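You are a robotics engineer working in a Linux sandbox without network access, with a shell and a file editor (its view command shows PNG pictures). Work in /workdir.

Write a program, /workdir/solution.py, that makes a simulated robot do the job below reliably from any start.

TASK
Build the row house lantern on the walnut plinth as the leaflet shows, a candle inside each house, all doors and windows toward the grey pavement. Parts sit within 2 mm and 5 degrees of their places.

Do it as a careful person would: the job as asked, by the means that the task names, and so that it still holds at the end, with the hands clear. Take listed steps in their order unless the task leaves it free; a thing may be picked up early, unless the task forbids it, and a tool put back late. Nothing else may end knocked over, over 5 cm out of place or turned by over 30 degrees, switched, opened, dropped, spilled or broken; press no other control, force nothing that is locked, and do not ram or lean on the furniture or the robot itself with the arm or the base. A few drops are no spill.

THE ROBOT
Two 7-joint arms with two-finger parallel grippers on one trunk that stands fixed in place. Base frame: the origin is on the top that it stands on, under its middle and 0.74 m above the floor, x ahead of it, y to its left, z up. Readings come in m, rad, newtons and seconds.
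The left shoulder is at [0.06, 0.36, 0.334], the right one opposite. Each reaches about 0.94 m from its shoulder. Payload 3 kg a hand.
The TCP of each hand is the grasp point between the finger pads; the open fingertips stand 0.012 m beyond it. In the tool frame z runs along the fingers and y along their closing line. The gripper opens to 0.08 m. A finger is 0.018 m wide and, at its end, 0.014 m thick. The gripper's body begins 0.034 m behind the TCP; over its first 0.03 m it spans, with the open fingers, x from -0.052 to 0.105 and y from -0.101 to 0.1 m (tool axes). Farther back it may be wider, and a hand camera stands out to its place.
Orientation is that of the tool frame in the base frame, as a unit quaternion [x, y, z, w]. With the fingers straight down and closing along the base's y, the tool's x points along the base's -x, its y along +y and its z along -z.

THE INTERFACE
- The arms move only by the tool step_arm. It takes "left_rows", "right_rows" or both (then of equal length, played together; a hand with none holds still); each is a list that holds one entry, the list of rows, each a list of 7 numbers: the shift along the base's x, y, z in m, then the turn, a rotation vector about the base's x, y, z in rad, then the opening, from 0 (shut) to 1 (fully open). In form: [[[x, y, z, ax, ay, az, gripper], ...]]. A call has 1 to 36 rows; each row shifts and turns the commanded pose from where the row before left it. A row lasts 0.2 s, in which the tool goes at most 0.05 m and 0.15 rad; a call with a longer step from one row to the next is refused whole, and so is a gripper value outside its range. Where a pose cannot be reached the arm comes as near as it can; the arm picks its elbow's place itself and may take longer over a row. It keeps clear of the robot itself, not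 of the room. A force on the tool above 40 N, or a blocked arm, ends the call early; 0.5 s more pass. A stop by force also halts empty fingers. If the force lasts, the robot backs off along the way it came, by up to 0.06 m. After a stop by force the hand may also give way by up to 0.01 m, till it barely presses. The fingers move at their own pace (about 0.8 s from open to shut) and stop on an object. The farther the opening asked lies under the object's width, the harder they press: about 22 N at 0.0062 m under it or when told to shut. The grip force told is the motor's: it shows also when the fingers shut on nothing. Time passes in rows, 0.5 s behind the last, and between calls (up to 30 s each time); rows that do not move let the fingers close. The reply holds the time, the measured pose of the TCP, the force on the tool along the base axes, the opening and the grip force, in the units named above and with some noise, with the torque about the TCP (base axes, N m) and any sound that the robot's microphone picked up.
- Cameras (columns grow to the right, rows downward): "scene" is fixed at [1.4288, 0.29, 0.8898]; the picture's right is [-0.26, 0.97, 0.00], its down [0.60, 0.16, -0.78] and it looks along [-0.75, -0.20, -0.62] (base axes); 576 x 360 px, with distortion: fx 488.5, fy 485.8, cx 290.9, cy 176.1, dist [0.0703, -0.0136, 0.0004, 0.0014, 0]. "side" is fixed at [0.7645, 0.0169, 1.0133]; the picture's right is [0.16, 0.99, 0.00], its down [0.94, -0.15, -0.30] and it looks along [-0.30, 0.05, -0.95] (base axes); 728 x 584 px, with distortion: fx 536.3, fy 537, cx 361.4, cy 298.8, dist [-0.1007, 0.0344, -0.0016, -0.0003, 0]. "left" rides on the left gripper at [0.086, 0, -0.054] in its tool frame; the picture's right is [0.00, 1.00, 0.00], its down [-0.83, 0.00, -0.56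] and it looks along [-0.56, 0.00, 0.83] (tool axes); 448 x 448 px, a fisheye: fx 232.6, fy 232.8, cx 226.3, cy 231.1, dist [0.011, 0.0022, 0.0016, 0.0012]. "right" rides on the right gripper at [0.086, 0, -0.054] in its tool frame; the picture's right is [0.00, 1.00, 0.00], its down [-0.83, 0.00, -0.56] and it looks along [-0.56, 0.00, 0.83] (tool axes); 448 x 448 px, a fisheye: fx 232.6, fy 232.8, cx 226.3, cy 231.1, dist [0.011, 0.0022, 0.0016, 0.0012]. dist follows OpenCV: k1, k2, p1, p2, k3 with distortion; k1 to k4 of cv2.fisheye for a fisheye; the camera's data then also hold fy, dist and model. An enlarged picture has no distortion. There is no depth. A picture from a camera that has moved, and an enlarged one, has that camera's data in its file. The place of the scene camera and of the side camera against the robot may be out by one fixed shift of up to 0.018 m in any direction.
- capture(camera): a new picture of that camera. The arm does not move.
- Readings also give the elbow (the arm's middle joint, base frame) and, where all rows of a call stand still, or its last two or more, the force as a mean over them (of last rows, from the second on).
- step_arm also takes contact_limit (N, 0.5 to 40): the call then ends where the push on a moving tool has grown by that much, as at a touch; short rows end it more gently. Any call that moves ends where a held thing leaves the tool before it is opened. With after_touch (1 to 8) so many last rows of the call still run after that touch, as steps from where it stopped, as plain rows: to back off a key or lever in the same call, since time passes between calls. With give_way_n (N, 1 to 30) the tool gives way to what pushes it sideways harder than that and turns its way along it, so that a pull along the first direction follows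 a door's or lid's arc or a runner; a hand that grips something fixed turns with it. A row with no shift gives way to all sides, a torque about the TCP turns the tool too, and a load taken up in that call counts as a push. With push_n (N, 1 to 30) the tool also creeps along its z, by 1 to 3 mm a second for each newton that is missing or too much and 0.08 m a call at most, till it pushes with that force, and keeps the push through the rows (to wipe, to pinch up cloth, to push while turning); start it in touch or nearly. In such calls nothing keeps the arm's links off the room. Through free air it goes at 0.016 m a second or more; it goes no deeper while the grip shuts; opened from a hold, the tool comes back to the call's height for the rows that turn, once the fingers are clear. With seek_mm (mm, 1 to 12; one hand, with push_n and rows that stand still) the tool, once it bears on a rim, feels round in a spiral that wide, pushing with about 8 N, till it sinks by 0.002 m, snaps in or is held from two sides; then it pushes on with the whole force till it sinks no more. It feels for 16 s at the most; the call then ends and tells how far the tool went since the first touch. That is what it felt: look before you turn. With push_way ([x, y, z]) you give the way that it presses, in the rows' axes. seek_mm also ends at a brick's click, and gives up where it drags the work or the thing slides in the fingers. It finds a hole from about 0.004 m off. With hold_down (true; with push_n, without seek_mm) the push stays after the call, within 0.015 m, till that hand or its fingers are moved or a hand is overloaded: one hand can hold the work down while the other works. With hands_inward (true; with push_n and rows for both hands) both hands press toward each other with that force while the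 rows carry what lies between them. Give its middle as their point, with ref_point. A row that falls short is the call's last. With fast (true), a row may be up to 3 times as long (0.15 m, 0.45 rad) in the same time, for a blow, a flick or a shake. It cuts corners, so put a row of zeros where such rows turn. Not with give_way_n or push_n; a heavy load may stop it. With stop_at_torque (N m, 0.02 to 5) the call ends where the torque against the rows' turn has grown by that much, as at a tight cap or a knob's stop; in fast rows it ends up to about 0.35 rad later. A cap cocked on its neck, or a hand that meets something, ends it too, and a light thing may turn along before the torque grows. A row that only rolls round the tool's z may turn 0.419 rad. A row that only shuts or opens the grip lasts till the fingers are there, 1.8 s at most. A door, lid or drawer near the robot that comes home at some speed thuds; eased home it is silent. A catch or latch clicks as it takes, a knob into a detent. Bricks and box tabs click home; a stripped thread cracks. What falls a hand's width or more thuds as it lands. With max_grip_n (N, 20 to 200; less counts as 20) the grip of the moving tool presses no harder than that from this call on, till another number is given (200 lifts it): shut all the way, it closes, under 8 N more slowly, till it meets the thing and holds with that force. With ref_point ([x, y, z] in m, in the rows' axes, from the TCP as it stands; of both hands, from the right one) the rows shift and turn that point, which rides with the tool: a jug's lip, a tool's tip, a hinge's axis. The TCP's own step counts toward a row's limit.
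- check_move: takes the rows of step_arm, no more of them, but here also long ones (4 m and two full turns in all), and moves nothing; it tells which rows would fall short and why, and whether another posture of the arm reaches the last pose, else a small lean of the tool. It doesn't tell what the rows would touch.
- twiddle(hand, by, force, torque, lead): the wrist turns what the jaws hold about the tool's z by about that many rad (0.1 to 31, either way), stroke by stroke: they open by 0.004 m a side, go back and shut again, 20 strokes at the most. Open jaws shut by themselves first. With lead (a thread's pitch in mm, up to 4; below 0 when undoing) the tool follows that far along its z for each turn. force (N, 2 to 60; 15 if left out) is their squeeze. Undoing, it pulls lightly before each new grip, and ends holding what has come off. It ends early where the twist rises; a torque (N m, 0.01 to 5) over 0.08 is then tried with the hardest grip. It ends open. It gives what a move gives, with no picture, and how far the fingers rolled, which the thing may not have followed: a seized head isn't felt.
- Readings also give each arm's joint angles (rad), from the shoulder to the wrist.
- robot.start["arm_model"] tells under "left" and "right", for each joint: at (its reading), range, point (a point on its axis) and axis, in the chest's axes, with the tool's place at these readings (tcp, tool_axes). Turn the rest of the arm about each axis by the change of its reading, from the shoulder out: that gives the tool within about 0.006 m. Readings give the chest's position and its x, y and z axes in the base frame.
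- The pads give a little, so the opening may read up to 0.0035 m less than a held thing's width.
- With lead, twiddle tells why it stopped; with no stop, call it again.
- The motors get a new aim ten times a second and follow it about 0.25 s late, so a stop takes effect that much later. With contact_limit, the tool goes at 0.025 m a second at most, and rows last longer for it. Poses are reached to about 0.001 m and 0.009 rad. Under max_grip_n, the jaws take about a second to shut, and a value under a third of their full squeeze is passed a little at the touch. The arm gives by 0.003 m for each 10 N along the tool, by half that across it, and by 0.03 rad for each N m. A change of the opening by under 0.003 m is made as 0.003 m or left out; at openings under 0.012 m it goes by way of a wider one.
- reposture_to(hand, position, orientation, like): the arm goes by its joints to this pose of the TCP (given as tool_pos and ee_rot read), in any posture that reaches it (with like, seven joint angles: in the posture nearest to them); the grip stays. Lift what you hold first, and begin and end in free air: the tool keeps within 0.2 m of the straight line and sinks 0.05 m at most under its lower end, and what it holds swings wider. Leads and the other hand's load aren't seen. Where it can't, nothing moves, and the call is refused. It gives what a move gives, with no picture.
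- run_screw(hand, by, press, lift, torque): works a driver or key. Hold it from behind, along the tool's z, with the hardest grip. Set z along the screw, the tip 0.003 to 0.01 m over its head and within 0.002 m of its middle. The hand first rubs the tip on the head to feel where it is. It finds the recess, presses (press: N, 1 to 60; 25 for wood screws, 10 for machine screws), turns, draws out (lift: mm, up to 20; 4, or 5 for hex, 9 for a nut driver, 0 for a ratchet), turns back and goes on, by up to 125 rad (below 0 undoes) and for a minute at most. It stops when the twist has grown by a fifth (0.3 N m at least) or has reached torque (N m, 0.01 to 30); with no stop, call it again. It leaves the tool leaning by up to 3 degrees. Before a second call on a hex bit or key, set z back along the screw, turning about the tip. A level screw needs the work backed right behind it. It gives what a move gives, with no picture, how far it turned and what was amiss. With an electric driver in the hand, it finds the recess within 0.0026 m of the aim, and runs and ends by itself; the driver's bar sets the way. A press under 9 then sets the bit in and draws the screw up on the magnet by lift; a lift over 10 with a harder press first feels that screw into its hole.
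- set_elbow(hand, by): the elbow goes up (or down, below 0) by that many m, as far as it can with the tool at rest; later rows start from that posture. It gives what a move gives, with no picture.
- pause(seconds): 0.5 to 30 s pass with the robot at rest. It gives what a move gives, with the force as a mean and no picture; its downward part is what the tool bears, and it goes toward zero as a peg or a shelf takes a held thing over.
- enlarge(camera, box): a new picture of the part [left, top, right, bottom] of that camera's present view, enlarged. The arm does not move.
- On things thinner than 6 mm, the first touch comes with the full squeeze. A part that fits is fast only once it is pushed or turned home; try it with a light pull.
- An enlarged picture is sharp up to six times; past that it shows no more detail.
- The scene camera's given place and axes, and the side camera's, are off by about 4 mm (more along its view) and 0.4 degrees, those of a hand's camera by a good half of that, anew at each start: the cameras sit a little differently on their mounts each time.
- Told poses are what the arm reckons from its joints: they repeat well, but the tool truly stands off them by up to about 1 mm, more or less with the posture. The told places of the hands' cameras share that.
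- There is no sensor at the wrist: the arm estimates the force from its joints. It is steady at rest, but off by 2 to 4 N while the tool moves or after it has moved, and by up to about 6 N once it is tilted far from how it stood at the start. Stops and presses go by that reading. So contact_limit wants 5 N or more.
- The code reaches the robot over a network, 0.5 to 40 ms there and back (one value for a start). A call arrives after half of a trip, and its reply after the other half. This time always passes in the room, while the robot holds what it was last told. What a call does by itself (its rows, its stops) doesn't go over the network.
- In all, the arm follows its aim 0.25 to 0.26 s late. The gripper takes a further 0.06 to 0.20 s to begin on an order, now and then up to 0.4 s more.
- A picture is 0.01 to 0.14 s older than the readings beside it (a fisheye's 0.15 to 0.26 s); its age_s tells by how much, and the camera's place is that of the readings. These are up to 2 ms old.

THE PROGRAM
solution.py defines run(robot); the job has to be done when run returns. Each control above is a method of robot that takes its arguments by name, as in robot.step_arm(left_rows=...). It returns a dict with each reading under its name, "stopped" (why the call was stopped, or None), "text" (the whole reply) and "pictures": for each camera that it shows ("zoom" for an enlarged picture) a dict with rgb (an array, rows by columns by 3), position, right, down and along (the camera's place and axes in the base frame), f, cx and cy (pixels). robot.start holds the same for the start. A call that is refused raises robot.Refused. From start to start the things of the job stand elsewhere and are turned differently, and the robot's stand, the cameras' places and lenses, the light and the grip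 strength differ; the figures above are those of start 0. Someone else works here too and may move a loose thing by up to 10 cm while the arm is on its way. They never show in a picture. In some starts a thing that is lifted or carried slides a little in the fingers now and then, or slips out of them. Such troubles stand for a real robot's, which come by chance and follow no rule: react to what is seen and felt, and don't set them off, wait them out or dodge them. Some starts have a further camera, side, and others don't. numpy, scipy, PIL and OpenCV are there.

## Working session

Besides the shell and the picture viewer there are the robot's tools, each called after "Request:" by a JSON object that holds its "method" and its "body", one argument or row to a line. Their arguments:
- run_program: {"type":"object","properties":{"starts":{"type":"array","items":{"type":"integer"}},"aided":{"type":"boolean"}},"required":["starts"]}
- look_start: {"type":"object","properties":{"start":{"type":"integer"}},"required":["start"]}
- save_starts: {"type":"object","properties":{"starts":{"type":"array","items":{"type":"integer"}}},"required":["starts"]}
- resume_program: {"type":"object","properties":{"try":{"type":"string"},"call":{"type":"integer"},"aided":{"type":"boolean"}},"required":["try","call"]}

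Start 0 reads:
time: 0.0
left_tool_pos: [0.6232, 0.313, 0.2589]
left_ee_rot: [-0.001, 1.0, 0.0, 0.001]
left_contact_force: [0.0, 0.0, 0.0]
left_torque: [0.0, 0.0, 0.0]
left_finger_gap: 0.0801
left_grasp_force: 0.2
left_joint angles: [0.072, 0.131, 0.01, 2.103, -0.002, 0.908, 0.086]
left_elbow: [0.182, 0.35, 0.6368]
right_tool_pos: [0.5521, -0.2279, 0.2702]
right_ee_rot: [-0.001, 1.0, 0.0, 0.0]
right_contact_force: [0.0, 0.0, 0.0]
right_torque: [0.0, 0.0, 0.0]
right_finger_gap: 0.0801
right_grasp_force: 0.0
right_joint angles: [0.159, -0.038, 0.103, 2.285, 0.003, 0.895, 0.258]
right_elbow: [0.1281, -0.341, 0.6531]
chest position: [-0.0002, -0.0001, 0.3342]
chest axes: [[1.0, 0.0, 0.0], [0.0, 1.0, 0.0], [0.0, 0.0, 1.0]]
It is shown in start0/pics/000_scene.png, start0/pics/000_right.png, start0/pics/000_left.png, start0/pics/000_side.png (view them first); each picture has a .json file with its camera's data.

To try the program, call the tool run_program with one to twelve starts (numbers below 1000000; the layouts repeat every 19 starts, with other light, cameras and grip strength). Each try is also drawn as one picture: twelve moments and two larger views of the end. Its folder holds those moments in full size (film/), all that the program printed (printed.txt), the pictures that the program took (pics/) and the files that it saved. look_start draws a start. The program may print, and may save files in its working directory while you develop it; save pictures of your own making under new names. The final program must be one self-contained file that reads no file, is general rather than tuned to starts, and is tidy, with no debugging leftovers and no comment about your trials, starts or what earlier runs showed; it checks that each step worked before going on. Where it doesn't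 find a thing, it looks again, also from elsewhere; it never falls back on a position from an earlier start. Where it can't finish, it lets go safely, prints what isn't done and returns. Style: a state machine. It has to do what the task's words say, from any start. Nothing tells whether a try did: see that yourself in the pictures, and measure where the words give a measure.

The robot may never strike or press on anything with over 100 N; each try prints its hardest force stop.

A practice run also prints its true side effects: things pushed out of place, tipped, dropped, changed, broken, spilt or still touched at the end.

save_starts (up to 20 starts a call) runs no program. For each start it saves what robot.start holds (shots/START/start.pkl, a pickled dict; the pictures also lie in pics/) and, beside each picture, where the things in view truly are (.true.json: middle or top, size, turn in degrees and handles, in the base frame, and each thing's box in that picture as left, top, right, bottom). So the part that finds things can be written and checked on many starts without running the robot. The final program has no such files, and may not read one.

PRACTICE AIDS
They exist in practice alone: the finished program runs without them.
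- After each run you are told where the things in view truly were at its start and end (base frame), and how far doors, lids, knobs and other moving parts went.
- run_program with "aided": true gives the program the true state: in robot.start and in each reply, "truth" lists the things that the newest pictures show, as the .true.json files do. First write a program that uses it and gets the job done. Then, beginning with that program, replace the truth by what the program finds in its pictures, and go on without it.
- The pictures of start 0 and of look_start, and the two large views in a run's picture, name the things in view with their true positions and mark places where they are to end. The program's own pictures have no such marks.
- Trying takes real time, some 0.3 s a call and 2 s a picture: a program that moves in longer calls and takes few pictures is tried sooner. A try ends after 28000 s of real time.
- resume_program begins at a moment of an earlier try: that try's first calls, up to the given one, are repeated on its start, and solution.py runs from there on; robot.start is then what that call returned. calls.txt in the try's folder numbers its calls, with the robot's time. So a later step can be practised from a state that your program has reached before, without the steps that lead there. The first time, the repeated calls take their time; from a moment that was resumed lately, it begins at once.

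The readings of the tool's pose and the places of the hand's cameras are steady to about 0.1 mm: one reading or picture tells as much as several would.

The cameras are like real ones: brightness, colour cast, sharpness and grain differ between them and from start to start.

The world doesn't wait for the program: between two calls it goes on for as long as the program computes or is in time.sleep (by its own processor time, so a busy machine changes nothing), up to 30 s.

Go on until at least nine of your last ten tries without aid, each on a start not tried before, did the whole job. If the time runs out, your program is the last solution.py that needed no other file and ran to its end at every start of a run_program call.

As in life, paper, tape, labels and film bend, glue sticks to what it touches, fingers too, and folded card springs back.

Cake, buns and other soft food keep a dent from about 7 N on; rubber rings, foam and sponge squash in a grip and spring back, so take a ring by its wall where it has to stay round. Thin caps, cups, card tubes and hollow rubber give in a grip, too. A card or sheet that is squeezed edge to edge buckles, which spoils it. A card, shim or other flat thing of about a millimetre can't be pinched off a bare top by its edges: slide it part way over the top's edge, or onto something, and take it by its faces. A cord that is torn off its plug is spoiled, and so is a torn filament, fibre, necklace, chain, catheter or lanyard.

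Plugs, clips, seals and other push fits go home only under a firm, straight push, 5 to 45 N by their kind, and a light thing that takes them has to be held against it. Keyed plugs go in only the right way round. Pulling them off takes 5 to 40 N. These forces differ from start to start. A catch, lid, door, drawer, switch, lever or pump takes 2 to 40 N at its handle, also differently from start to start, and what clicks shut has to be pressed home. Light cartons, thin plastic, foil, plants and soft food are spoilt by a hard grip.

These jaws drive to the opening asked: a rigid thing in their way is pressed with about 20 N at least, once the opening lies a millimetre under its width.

```bash
cd /workdir; ls -laR . | head -50; for f in start0/pics/*.json; do echo $f; cat $f; echo; done; nproc; free -g; python3 -c "import cv2,scipy,numpy,sys;print(cv2.__version__,scipy.__version__,numpy.__version__,sys.version)"
```

```text
.:
total 16
drwxr-xr-x  4 agent agent 4096 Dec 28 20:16 .
drwxr-xr-x 22 root  root  4096 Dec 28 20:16 ..
drwxr-xr-x  2 agent agent 4096 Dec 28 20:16 pics
drwxr-xr-x  3 agent agent 4096 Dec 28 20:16 start0

./pics:
total 8
drwxr-xr-x 2 agent agent 4096 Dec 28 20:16 .
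drwxr-xr-x 4 agent agent 4096 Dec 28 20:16 ..

./start0:
total 12
drwxr-xr-x 3 agent agent 4096 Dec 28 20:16 .
drwxr-xr-x 4 agent agent 4096 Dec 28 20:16 ..
drwxr-xr-x 2 agent agent 4096 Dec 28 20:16 pics

./start0/pics:
total 1728
drwxr-xr-x 2 agent agent   4096 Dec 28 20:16 .
drwxr-xr-x 3 agent agent   4096 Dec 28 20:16 ..
-rw-r--r-- 1 agent agent    266 Jan  1  1970 000_left.json
-rw-r--r-- 1 agent agent 311037 Jan  1  1970 000_left.png
-rw-r--r-- 1 agent agent    269 Jan  1  1970 000_right.json
-rw-r--r-- 1 agent agent 336445 Jan  1  1970 000_right.png
-rw-r--r-- 1 agent agent    273 Jan  1  1970 000_scene.json
-rw-r--r-- 1 agent agent 382809 Jan  1  1970 000_scene.png
-rw-r--r-- 1 agent agent    275 Jan  1  1970 000_side.json
-rw-r--r-- 1 agent agent 705171 Jan  1  1970 000_side.png
start0/pics/000_left.json
{"position": [0.5368, 0.313, 0.3131], "right": [-0.0032, 1.0, 0.0008], "down": [0.8257, 0.0022, 0.564], "along": [0.564, 0.0025, -0.8257], "f": 232.6, "cx": 226.3, "cy": 231.1, "fy": 232.8, "dist": [0.011, 0.0022, 0.0016, 0.0012], "model": "fisheye", "age_s": 0.254}
start0/pics/000_right.json
{"position": [0.4666, -0.2281, 0.3238], "right": [-0.0038, 1.0, 0.0001], "down": [0.8269, 0.0031, 0.5623], "along": [0.5623, 0.0022, -0.827], "f": 232.6, "cx": 226.3, "cy": 231.1, "fy": 232.8, "dist": [0.011, 0.0022, 0.0016, 0.0012], "model": "fisheye", "age_s": 0.225}
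start0/pics/000_scene.json
{"position": [1.4288, 0.29, 0.8898], "right": [-0.2605, 0.9655, 0.0], "down": [0.602, 0.1624, -0.7818], "along": [-0.7548, -0.2037, -0.6236], "f": 488.5, "cx": 290.9, "cy": 176.1, "fy": 485.8, "dist": [0.0703, -0.0136, 0.0004, 0.0014, 0], "model": "radial", "age_s": 0.045}
start0/pics/000_side.json
{"position": [0.7645, 0.0169, 1.0133], "right": [0.1605, 0.987, 0.0], "down": [0.9414, -0.153, -0.3005], "along": [-0.2966, 0.0482, -0.9538], "f": 536.3, "cx": 361.4, "cy": 298.8, "fy": 537.0, "dist": [-0.1007, 0.0344, -0.0016, -0.0003, 0], "model": "radial", "age_s": 0.033}
2
               total        used        free      shared  buff/cache   available
Mem:               3           0           3           0           0           3
Swap:              0           0           0
4.12.0 1.16.1 2.3.5 3.13.15 (main, Aug  5 2026, 12:25:43) [GCC 15.3.0]
```

View /workdir/start0/pics/000_scene.png

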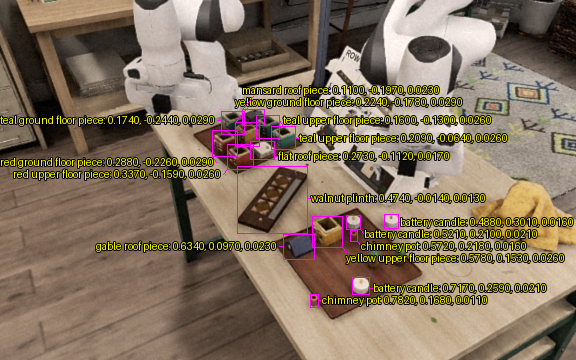

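View /workdir/start0/pics/000_side.png

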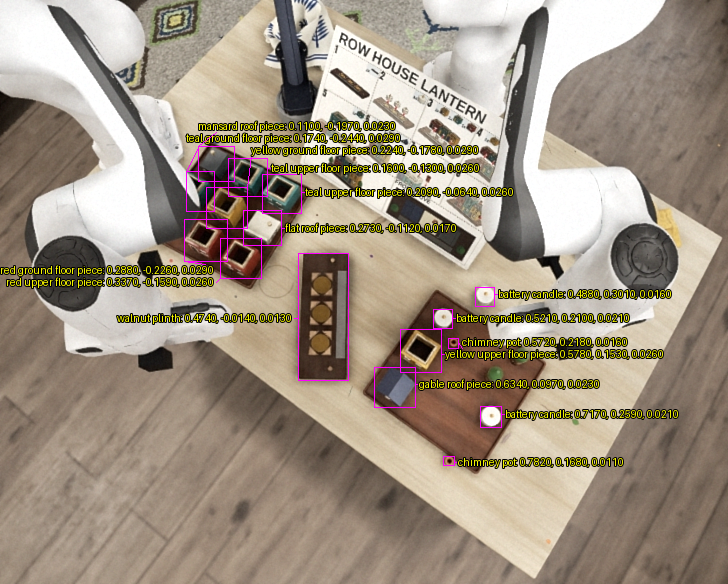

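View /workdir/start0/pics/000_left.png

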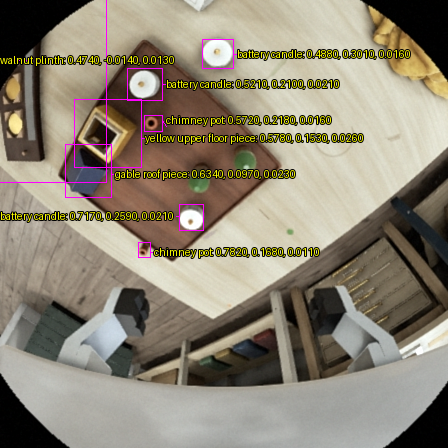

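View /workdir/start0/pics/000_right.png

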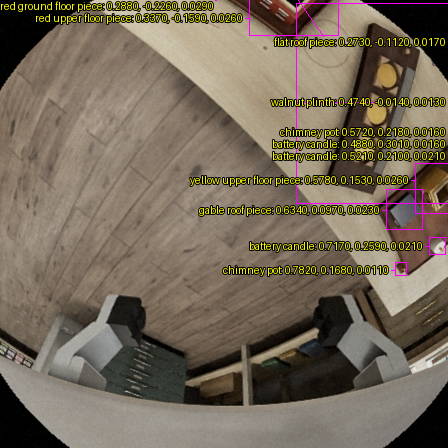

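Request:
{"method": "save_starts", "body": {
  "starts": [0,1,2,3,4,5,6,7,8,9,10,11,12,13,14,15,16,17,18]
}}

```text
shots/0: start.pkl, pics/000_scene.true.json, pics/000_right.true.json, pics/000_left.true.json, pics/000_side.true.json
shots/1: start.pkl, pics/000_scene.true.json, pics/000_right.true.json, pics/000_left.true.json, pics/000_side.true.json
shots/2: start.pkl, pics/000_scene.true.json, pics/000_right.true.json, pics/000_left.true.json, pics/000_side.true.json
shots/3: start.pkl, pics/000_scene.true.json, pics/000_right.true.json, pics/000_left.true.json, pics/000_side.true.json
shots/4: start.pkl, pics/000_scene.true.json, pics/000_right.true.json, pics/000_left.true.json, pics/000_side.true.json
shots/5: start.pkl, pics/000_scene.true.json, pics/000_right.true.json, pics/000_left.true.json, pics/000_side.true.json
shots/6: start.pkl, pics/000_scene.true.json, pics/000_right.true.json, pics/000_left.true.json, pics/000_side.true.json
shots/7: start.pkl, pics/000_scene.true.json, pics/000_right.true.json, pics/000_left.true.json, pics/000_side.true.json
shots/8: start.pkl, pics/000_scene.true.json, pics/000_right.true.json, pics/000_left.true.json, pics/000_side.true.json
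shots/9: start.pkl, pics/000_scene.true.json, pics/000_right.true.json, pics/000_left.true.json, pics/000_side.true.json
shots/10: start.pkl, pics/000_scene.true.json, pics/000_right.true.json, pics/000_left.true.json, pics/000_side.true.json
shots/11: start.pkl, pics/000_scene.true.json, pics/000_right.true.json, pics/000_left.true.json, pics/000_side.true.json
shots/12: start.pkl, pics/000_scene.true.json, pics/000_right.true.json, pics/000_left.true.json, pics/000_side.true.json
shots/13: start.pkl, pics/000_scene.true.json, pics/000_right.true.json, pics/000_left.true.json, pics/000_side.true.json
shots/14: start.pkl, pics/000_scene.true.json, pics/000_right.true.json, pics/000_left.true.json, pics/000_side.true.json
shots/15: start.pkl, pics/000_scene.true.json, pics/000_right.true.json, pics/000_left.true.json, pics/000_side.true.json
shots/16: start.pkl, pics/000_scene.true.json, pics/000_right.true.json, pics/000_left.true.json, pics/000_side.true.json
shots/17: start.pkl, pics/000_scene.true.json, pics/000_right.true.json, pics/000_left.true.json, pics/000_side.true.json
shots/18: start.pkl, pics/000_scene.true.json, pics/000_right.true.json, pics/000_left.true.json, pics/000_side.true.json
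```

```bash
cd /workdir; ls shots/0 shots/0/pics; cat shots/0/pics/000_side.true.json; python3 -c "
import pickle
s=pickle.load(open('shots/0/start.pkl','rb'))
for k,v in s.items():
    if k=='pictures':
        for c,p in v.items(): print(c,{a:(b if a!='rgb' else b.shape) for a,b in p.items()})
    else: print(k,':',v)
"
```

```text
shots/0:
pics
start.pkl

shots/0/pics:
000_left.json
000_left.png
000_left.true.json
000_right.json
000_right.png
000_right.true.json
000_scene.json
000_scene.png
000_scene.true.json
000_side.json
000_side.png
000_side.true.json
{"time_s": 0.0, "things": [{"name": "walnut plinth", "centre": [0.474, -0.014, 0.013], "size": [0.25, 0.09, 0.025], "yaw": 170.0, "tilt": 0, "foot_top_z": [0.0, 0.025], "box": [298, 253, 348, 380]}, {"name": "battery candle", "centre": [0.521, 0.21, 0.021], "size": [0.035, 0.035, 0.032], "yaw": 43.0, "tilt": 0, "foot_top_z": [0.005, 0.037], "box": [433, 309, 452, 328]}, {"name": "red ground floor piece", "centre": [0.288, -0.226, 0.029], "size": [0.056, 0.052, 0.047], "yaw": 53.0, "tilt": 0, "foot_top_z": [0.005, 0.052], "box": [184, 219, 227, 261]}, {"name": "red upper floor piece", "centre": [0.337, -0.159, 0.026], "size": [0.056, 0.052, 0.041], "yaw": 52.0, "tilt": 0, "foot_top_z": [0.005, 0.046], "box": [220, 238, 261, 278]}, {"name": "gable roof piece", "centre": [0.634, 0.097, 0.023], "size": [0.056, 0.052, 0.035], "yaw": 46.0, "tilt": 0, "foot_top_z": [0.005, 0.04], "box": [374, 367, 415, 407]}, {"name": "battery candle", "centre": [0.488, 0.301, 0.016], "size": [0.035, 0.035, 0.032], "yaw": -175.0, "tilt": 0, "foot_top_z": [0.0, 0.032], "box": [475, 287, 494, 306]}, {"name": "teal ground floor piece", "centre": [0.174, -0.244, 0.029], "size": [0.056, 0.052, 0.047], "yaw": 51.0, "tilt": 0, "foot_top_z": [0.005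, 0.052], "box": [186, 171, 214, 211]}, {"name": "teal upper floor piece", "centre": [0.209, -0.064, 0.026], "size": [0.056, 0.052, 0.041], "yaw": 50.0, "tilt": 0, "foot_top_z": [0.005, 0.046], "box": [262, 174, 301, 213]}, {"name": "teal upper floor piece", "centre": [0.16, -0.13, 0.026], "size": [0.056, 0.052, 0.041], "yaw": 55.0, "tilt": 0, "foot_top_z": [0.005, 0.046], "box": [228, 158, 267, 196]}, {"name": "flat roof piece", "centre": [0.273, -0.112, 0.017], "size": [0.056, 0.052, 0.023], "yaw": 52.0, "tilt": 0, "foot_top_z": [0.005, 0.028], "box": [243, 210, 281, 245]}, {"name": "chimney pot", "centre": [0.572, 0.218, 0.016], "size": [0.016, 0.016, 0.022], "yaw": -72.0, "tilt": 0, "foot_top_z": [0.005, 0.027], "box": [448, 338, 458, 348]}, {"name": "battery candle", "centre": [0.717, 0.259, 0.021], "size": [0.035, 0.035, 0.032], "yaw": 103.0, "tilt": 0, "foot_top_z": [0.005, 0.037], "box": [480, 406, 501, 427]}, {"name": "yellow ground floor piece", "centre": [0.224, -0.178, 0.029], "size": [0.056, 0.052, 0.047], "yaw": 53.0, "tilt": 0, "foot_top_z": [0.005, 0.052], "box": [206, 187, 247, 228]}, {"name": "yellow upper floor piece", "centre": [0.578, 0.153, 0.026], "size": [0.056, 0.052, 0.041], "yaw": 47.0, "tilt": 0, "foot_top_z": [0.005, 0.046], "box": [400, 329, 441, 372]}, {"name": "mansard roof piece", "centre": [0.11, -0.197, 0.023], "size": [0.056, 0.052, 0.036], "yaw": 53.0, "tilt": 0, "foot_top_z": [0.005, 0.041], "box": [198, 146, 234, 181]}, {"name": "chimney pot", "centre": [0.782, 0.168, 0.011], "size": [0.016, 0.016, 0.022], "yaw": -162.0, "tilt": 0, "foot_top_z": [0.0, 0.022], "box": [443, 456, 454, 465]}]}stopped : None
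text : time: 0.0
left_tool_pos: [0.6232, 0.313, 0.2589]
left_ee_rot: [-0.001, 1.0, 0.0, 0.001]
left_contact_force: [0.0, 0.0, 0.0]
left_torque: [0.0, 0.0, 0.0]
left_finger_gap: 0.0801
left_grasp_force: 0.2
left_joint angles: [0.072, 0.131, 0.01, 2.103, -0.002, 0.908, 0.086]
left_elbow: [0.182, 0.35, 0.6368]
right_tool_pos: [0.5521, -0.2279, 0.2702]
right_ee_rot: [-0.001, 1.0, 0.0, 0.0]
right_contact_force: [0.0, 0.0, 0.0]
right_torque: [0.0, 0.0, 0.0]
right_finger_gap: 0.0801
right_grasp_force: 0.0
right_joint angles: [0.159, -0.038, 0.103, 2.285, 0.003, 0.895, 0.258]
right_elbow: [0.1281, -0.341, 0.6531]
chest position: [-0.0002, -0.0001, 0.3342]
chest axes: [[1.0, 0.0, 0.0], [0.0, 1.0, 0.0], [0.0, 0.0, 1.0]]
time : 0.0
left_tool_pos : [0.6232, 0.313, 0.2589]
left_ee_rot : [-0.001, 1.0, 0.0, 0.001]
left_contact_force : [0.0, 0.0, 0.0]
left_torque : [0.0, 0.0, 0.0]
left_finger_gap : 0.0801
left_grasp_force : 0.2
left_joint angles : [0.072, 0.131, 0.01, 2.103, -0.002, 0.908, 0.086]
left_elbow : [0.182, 0.35, 0.6368]
right_tool_pos : [0.5521, -0.2279, 0.2702]
right_ee_rot : [-0.001, 1.0, 0.0, 0.0]
right_contact_force : [0.0, 0.0, 0.0]
right_torque : [0.0, 0.0, 0.0]
right_finger_gap : 0.0801
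right_grasp_force : 0.0
right_joint angles : [0.159, -0.038, 0.103, 2.285, 0.003, 0.895, 0.258]
right_elbow : [0.1281, -0.341, 0.6531]
chest position : [-0.0002, -0.0001, 0.3342]
chest axes : [[1.0, 0.0, 0.0], [0.0, 1.0, 0.0], [0.0, 0.0, 1.0]]
scene {'position': array([1.4288, 0.29  , 0.8898]), 'right': array([-0.2605,  0.9655,  0.    ]), 'down': array([ 0.602 ,  0.1624, -0.7818]), 'along': array([-0.7548, -0.2037, -0.6236]), 'f': 488.5, 'cx': 290.9, 'cy': 176.1, 'fy': 485.8, 'dist': array([ 0.0703, -0.0136,  0.0004,  0.0014,  0.    ]), 'model': 'radial', 'age_s': 0.045, 'rgb': (360, 576, 3)}
right {'position': array([ 0.4666, -0.2281,  0.3238]), 'right': array([-3.8e-03,  1.0e+00,  1.0e-04]), 'down': array([0.8269, 0.0031, 0.5623]), 'along': array([ 0.5623,  0.0022, -0.827 ]), 'f': 232.6, 'cx': 226.3, 'cy': 231.1, 'fy': 232.8, 'dist': array([0.011 , 0.0022, 0.0016, 0.0012]), 'model': 'fisheye', 'age_s': 0.225, 'rgb': (448, 448, 3)}
left {'position': array([0.5368, 0.313 , 0.3131]), 'right': array([-3.2e-03,  1.0e+00,  8.0e-04]), 'down': array([0.8257, 0.0022, 0.564 ]), 'along': array([ 0.564 ,  0.0025, -0.8257]), 'f': 232.6, 'cx': 226.3, 'cy': 231.1, 'fy': 232.8, 'dist': array([0.011 , 0.0022, 0.0016, 0.0012]), 'model': 'fisheye', 'age_s': 0.254, 'rgb': (448, 448, 3)}
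side {'position': array([0.7645, 0.0169, 1.0133]), 'right': array([0.1605, 0.987 , 0.    ]), 'down': array([ 0.9414, -0.153 , -0.3005]), 'along': array([-0.2966,  0.0482, -0.9538]), 'f': 536.3, 'cx': 361.4, 'cy': 298.8, 'fy': 537.0, 'dist': array([-0.1007,  0.0344, -0.0016, -0.0003,  0.    ]), 'model': 'radial', 'age_s': 0.033, 'rgb': (584, 728, 3)}
arm_model : {'left': {'at': [0.07226, 0.13038, 0.01134, 2.10242, -0.00192, 0.90687, 0.0857], 'range': [[-2.86234, 2.86234], [-1.72788, 1.72788], [-2.86234, 2.86234], [0.10472, 3.03687], [-2.86234, 2.86234], [-0.57596, 3.12414], [-3.64774, 2.07694]], 'point': [[0.06, 0.36, 0.0], [0.06, 0.36, 0.0], [0.101, 0.357, 0.3134], [0.1825, 0.3502, 0.3026], [0.5348, 0.3205, 0.1317], [0.5348, 0.3205, 0.1317], [0.6227, 0.313, 0.0249]], 'axis': [[0.0, 0.0, -1.0], [0.0722, 0.9974, 0.0], [-0.1296, 0.0094, -0.9915], [0.0833, 0.9965, -0.0015], [-0.786, 0.0666, 0.6146], [0.0845, 0.9964, 0.0001], [-0.0021, 0.0001, 1.0]], 'slides': [False, False, False, False, False, False, False], 'tcp': [0.623, 0.313, -0.0751], 'tool_axes': [[-1.0, -0.0011, -0.0021], [-0.0011, 1.0, -0.0001], [0.0021, -0.0001, -1.0]]}, 'right': {'at': [0.15935, -0.03805, 0.10297, 2.28446, 0.00401, 0.89518, 0.25779], 'range': [[-2.86234, 2.86234], [-1.72788, 1.72788], [-2.86234, 2.86234], [0.10472, 3.03687], [-2.86234, 2.86234], [-0.57596, 3.12414], [-3.64774, 2.07694]], 'point': [[0.06, -0.36, 0.0], [0.06, -0.36, 0.0], [0.0481, -0.3619, 0.3158], [0.1277, -0.3405, 0.3189], [0.4671, -0.2501, 0.1431], [0.4671, -0.2501, 0.1431], [0.5522, -0.2276, 0.0361]], 'axis': [[0.0, 0.0, 1.0], [-0.1587, 0.9873, 0.0], [-0.0376, -0.006, 0.9993], [-0.2593, 0.9658, -0.0039], [0.7542, 0.2, -0.6254], [-0.257, 0.9664, -0.0008], [0.0001, -0.0008, -1.0]], 'slides': [False, False, False, False, False, False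, False], 'tcp': [0.5522, -0.2277, -0.0639], 'tool_axes': [[-1.0, -0.002, -0.0001], [-0.002, 1.0, -0.0008], [0.0001, -0.0008, -1.0]]}}
```

View /workdir/shots/0/pics/000_side.png

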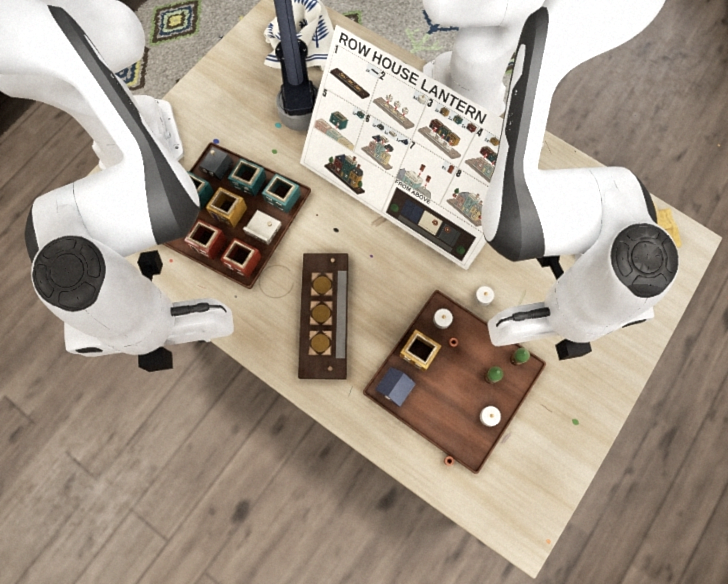

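```bash
cd /workdir; python3 -c "
import json,glob
from collections import Counter
for s in range(19):
    th={}
    for f in glob.glob(f'shots/{s}/pics/*.true.json'):
        for t in json.load(open(f))['things']:
            th[(t['name'],tuple(t['centre']))]=t
    print(s,len(th),dict(Counter(k[0].replace(' piece','').replace(' floor','') for k in sorted(th))))
    for k,t in th.items():
        if 'plinth' in k[0]: print('   ',t)
import cv2,numpy as np
for g in range(0,19,4):
    ims=[cv2.imread(f'shots/{s}/pics/000_side.png') for s in range(g,min(g+4,19))]
    print([i.shape for i in ims])
    ims=[cv2.resize(i,(728,584)) for i in ims]
    while len(ims)<4: ims.append(ims[0]*0)
    cv2.imwrite(f'/tmp/side{g}.png',np.vstack([np.hstack(ims[:2]),np.hstack(ims[2:])]))
"
```

```text
0 16 {'battery candle': 3, 'chimney pot': 2, 'flat roof': 1, 'gable roof': 1, 'mansard roof': 1, 'red ground': 1, 'red upper': 1, 'teal ground': 1, 'teal upper': 2, 'walnut plinth': 1, 'yellow ground': 1, 'yellow upper': 1}
    {'name': 'walnut plinth', 'centre': [0.474, -0.014, 0.013], 'size': [0.25, 0.09, 0.025], 'yaw': 170.0, 'tilt': 0, 'foot_top_z': [0.0, 0.025], 'box': [-41, -22, 106, 182]}
1 16 {'battery candle': 3, 'chimney pot': 2, 'flat roof': 1, 'gable roof': 1, 'mansard roof': 1, 'red ground': 1, 'red upper': 1, 'teal ground': 1, 'teal upper': 2, 'walnut plinth': 1, 'yellow ground': 1, 'yellow upper': 1}
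    {'name': 'walnut plinth', 'centre': [0.426, 0.013, 0.013], 'size': [0.25, 0.09, 0.025], 'yaw': -95.0, 'tilt': 0, 'foot_top_z': [0.0, 0.025], 'box': [-14, 42, 141, 153]}
2 16 {'battery candle': 3, 'chimney pot': 2, 'flat roof': 1, 'gable roof': 1, 'mansard roof': 1, 'red ground': 1, 'red upper': 1, 'teal ground': 1, 'teal upper': 2, 'walnut plinth': 1, 'yellow ground': 1, 'yellow upper': 1}
    {'name': 'walnut plinth', 'centre': [0.444, 0.038, 0.013], 'size': [0.25, 0.09, 0.025], 'yaw': -11.0, 'tilt': 0, 'foot_top_z': [0.0, 0.025], 'box': [-42, -26, 119, 190]}
3 16 {'battery candle': 3, 'chimney pot': 2, 'flat roof': 1, 'gable roof': 1, 'mansard roof': 1, 'red ground': 1, 'red upper': 1, 'teal ground': 1, 'teal upper': 2, 'walnut plinth': 1, 'yellow ground': 1, 'yellow upper': 1}
    {'name': 'walnut plinth', 'centre': [0.455, 0.016, 0.013], 'size': [0.25, 0.09, 0.025], 'yaw': -31.0, 'tilt': 0, 'foot_top_z': [0.0, 0.025], 'box': [75, -1, 206, 192]}
4 16 {'battery candle': 3, 'chimney pot': 2, 'flat roof': 1, 'gable roof': 1, 'mansard roof': 1, 'red ground': 1, 'red upper': 1, 'teal ground': 1, 'teal upper': 2, 'walnut plinth': 1, 'yellow ground': 1, 'yellow upper': 1}
    {'name': 'walnut plinth', 'centre': [0.427, -0.018, 0.013], 'size': [0.25, 0.09, 0.025], 'yaw': 114.0, 'tilt': 0, 'foot_top_z': [0.0, 0.025], 'box': [6, -2, 151, 140]}
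5 16 {'battery candle': 3, 'chimney pot': 2, 'flat roof': 1, 'gable roof': 1, 'mansard roof': 1, 'red ground': 1, 'red upper': 1, 'teal ground': 1, 'teal upper': 2, 'walnut plinth': 1, 'yellow ground': 1, 'yellow upper': 1}
    {'name': 'walnut plinth', 'centre': [0.436, -0.001, 0.013], 'size': [0.25, 0.09, 0.025], 'yaw': -66.0, 'tilt': 0, 'foot_top_z': [0.0, 0.025], 'box': [-20, -36, 175, 126]}
6 16 {'battery candle': 3, 'chimney pot': 2, 'flat roof': 1, 'gable roof': 1, 'mansard roof': 1, 'red ground': 1, 'red upper': 1, 'teal ground': 1, 'teal upper': 2, 'walnut plinth': 1, 'yellow ground': 1, 'yellow upper': 1}
    {'name': 'walnut plinth', 'centre': [0.417, 0.037, 0.013], 'size': [0.25, 0.09, 0.025], 'yaw': 118.0, 'tilt': 0, 'foot_top_z': [0.0, 0.025], 'box': [-3, 45, 129, 195]}
7 16 {'battery candle': 3, 'chimney pot': 2, 'flat roof': 1, 'gable roof': 1, 'mansard roof': 1, 'red ground': 1, 'red upper': 1, 'teal ground': 1, 'teal upper': 2, 'walnut plinth': 1, 'yellow ground': 1, 'yellow upper': 1}
    {'name': 'walnut plinth', 'centre': [0.447, -0.04, 0.013], 'size': [0.25, 0.09, 0.025], 'yaw': 150.0, 'tilt': 0, 'foot_top_z': [0.0, 0.025], 'box': [-5, -27, 125, 170]}
8 16 {'battery candle': 3, 'chimney pot': 2, 'flat roof': 1, 'gable roof': 1, 'mansard roof': 1, 'red ground': 1, 'red upper': 1, 'teal ground': 1, 'teal upper': 2, 'walnut plinth': 1, 'yellow ground': 1, 'yellow upper': 1}
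    {'name': 'walnut plinth', 'centre': [0.435, 0.005, 0.013], 'size': [0.25, 0.09, 0.025], 'yaw': -128.0, 'tilt': 0, 'foot_top_z': [0.0, 0.025], 'box': [-31, -5, 125, 160]}
9 16 {'battery candle': 3, 'chimney pot': 2, 'flat roof': 1, 'gable roof': 1, 'mansard roof': 1, 'red ground': 1, 'red upper': 1, 'teal ground': 1, 'teal upper': 2, 'walnut plinth': 1, 'yellow ground': 1, 'yellow upper': 1}
    {'name': 'walnut plinth', 'centre': [0.404, -0.089, 0.013], 'size': [0.25, 0.09, 0.025], 'yaw': 136.0, 'tilt': 0, 'foot_top_z': [0.0, 0.025], 'box': [44, -9, 185, 163]}
10 16 {'battery candle': 3, 'chimney pot': 2, 'flat roof': 1, 'gable roof': 1, 'mansard roof': 1, 'red ground': 1, 'red upper': 1, 'teal ground': 1, 'teal upper': 2, 'walnut plinth': 1, 'yellow ground': 1, 'yellow upper': 1}
    {'name': 'walnut plinth', 'centre': [0.403, 0.019, 0.013], 'size': [0.25, 0.09, 0.025], 'yaw': -92.0, 'tilt': 0, 'foot_top_z': [0.0, 0.025], 'box': [-27, 25, 109, 130]}
11 16 {'battery candle': 3, 'chimney pot': 2, 'flat roof': 1, 'gable roof': 1, 'mansard roof': 1, 'red ground': 1, 'red upper': 1, 'teal ground': 1, 'teal upper': 2, 'walnut plinth': 1, 'yellow ground': 1, 'yellow upper': 1}
    {'name': 'walnut plinth', 'centre': [0.427, -0.023, 0.013], 'size': [0.25, 0.09, 0.025], 'yaw': 103.0, 'tilt': 0, 'foot_top_z': [0.0, 0.025], 'box': [16, 35, 181, 159]}
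12 16 {'battery candle': 3, 'chimney pot': 2, 'flat roof': 1, 'gable roof': 1, 'mansard roof': 1, 'red ground': 1, 'red upper': 1, 'teal ground': 1, 'teal upper': 2, 'walnut plinth': 1, 'yellow ground': 1, 'yellow upper': 1}
    {'name': 'walnut plinth', 'centre': [0.406, -0.018, 0.013], 'size': [0.25, 0.09, 0.025], 'yaw': 120.0, 'tilt': 0, 'foot_top_z': [0.0, 0.025], 'box': [-17, -32, 148, 126]}
13 16 {'battery candle': 3, 'chimney pot': 2, 'flat roof': 1, 'gable roof': 1, 'mansard roof': 1, 'red ground': 1, 'red upper': 1, 'teal ground': 1, 'teal upper': 2, 'walnut plinth': 1, 'yellow ground': 1, 'yellow upper': 1}
    {'name': 'walnut plinth', 'centre': [0.388, 0.056, 0.013], 'size': [0.25, 0.09, 0.025], 'yaw': -167.0, 'tilt': 0, 'foot_top_z': [0.0, 0.025], 'box': [-3, -36, 175, 151]}
14 16 {'battery candle': 3, 'chimney pot': 2, 'flat roof': 1, 'gable roof': 1, 'mansard roof': 1, 'red ground': 1, 'red upper': 1, 'teal ground': 1, 'teal upper': 2, 'walnut plinth': 1, 'yellow ground': 1, 'yellow upper': 1}
    {'name': 'walnut plinth', 'centre': [0.406, 0.023, 0.013], 'size': [0.25, 0.09, 0.025], 'yaw': 156.0, 'tilt': 0, 'foot_top_z': [0.0, 0.025], 'box': [34, 55, 110, 205]}
15 16 {'battery candle': 3, 'chimney pot': 2, 'flat roof': 1, 'gable roof': 1, 'mansard roof': 1, 'red ground': 1, 'red upper': 1, 'teal ground': 1, 'teal upper': 2, 'walnut plinth': 1, 'yellow ground': 1, 'yellow upper': 1}
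    {'name': 'walnut plinth', 'centre': [0.412, -0.005, 0.013], 'size': [0.25, 0.09, 0.025], 'yaw': -76.0, 'tilt': 0, 'foot_top_z': [0.0, 0.025], 'box': [3, 29, 169, 162]}
16 16 {'battery candle': 3, 'chimney pot': 2, 'flat roof': 1, 'gable roof': 1, 'mansard roof': 1, 'red ground': 1, 'red upper': 1, 'teal ground': 1, 'teal upper': 2, 'walnut plinth': 1, 'yellow ground': 1, 'yellow upper': 1}
    {'name': 'walnut plinth', 'centre': [0.432, 0.024, 0.013], 'size': [0.25, 0.09, 0.025], 'yaw': -14.0, 'tilt': 0, 'foot_top_z': [0.0, 0.025], 'box': [59, 22, 151, 186]}
17 16 {'battery candle': 3, 'chimney pot': 2, 'flat roof': 1, 'gable roof': 1, 'mansard roof': 1, 'red ground': 1, 'red upper': 1, 'teal ground': 1, 'teal upper': 2, 'walnut plinth': 1, 'yellow ground': 1, 'yellow upper': 1}
    {'name': 'walnut plinth', 'centre': [0.428, 0.048, 0.013], 'size': [0.25, 0.09, 0.025], 'yaw': -49.0, 'tilt': 0, 'foot_top_z': [0.0, 0.025], 'box': [43, 21, 187, 189]}
18 16 {'battery candle': 3, 'chimney pot': 2, 'flat roof': 1, 'gable roof': 1, 'mansard roof': 1, 'red ground': 1, 'red upper': 1, 'teal ground': 1, 'teal upper': 2, 'walnut plinth': 1, 'yellow ground': 1, 'yellow upper': 1}
    {'name': 'walnut plinth', 'centre': [0.422, 0.018, 0.013], 'size': [0.25, 0.09, 0.025], 'yaw': -15.0, 'tilt': 0, 'foot_top_z': [0.0, 0.025], 'box': [13, -16, 151, 196]}
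[(584, 728, 3), (584, 728, 3), (584, 728, 3), (584, 728, 3)]
[(584, 728, 3), (584, 728, 3), (584, 728, 3), (584, 728, 3)]
[(584, 728, 3), (584, 728, 3), (584, 728, 3), (584, 728, 3)]
[(584, 728, 3), (584, 728, 3), (584, 728, 3), (584, 728, 3)]
[(584, 728, 3), (584, 728, 3), (584, 728, 3)]
```

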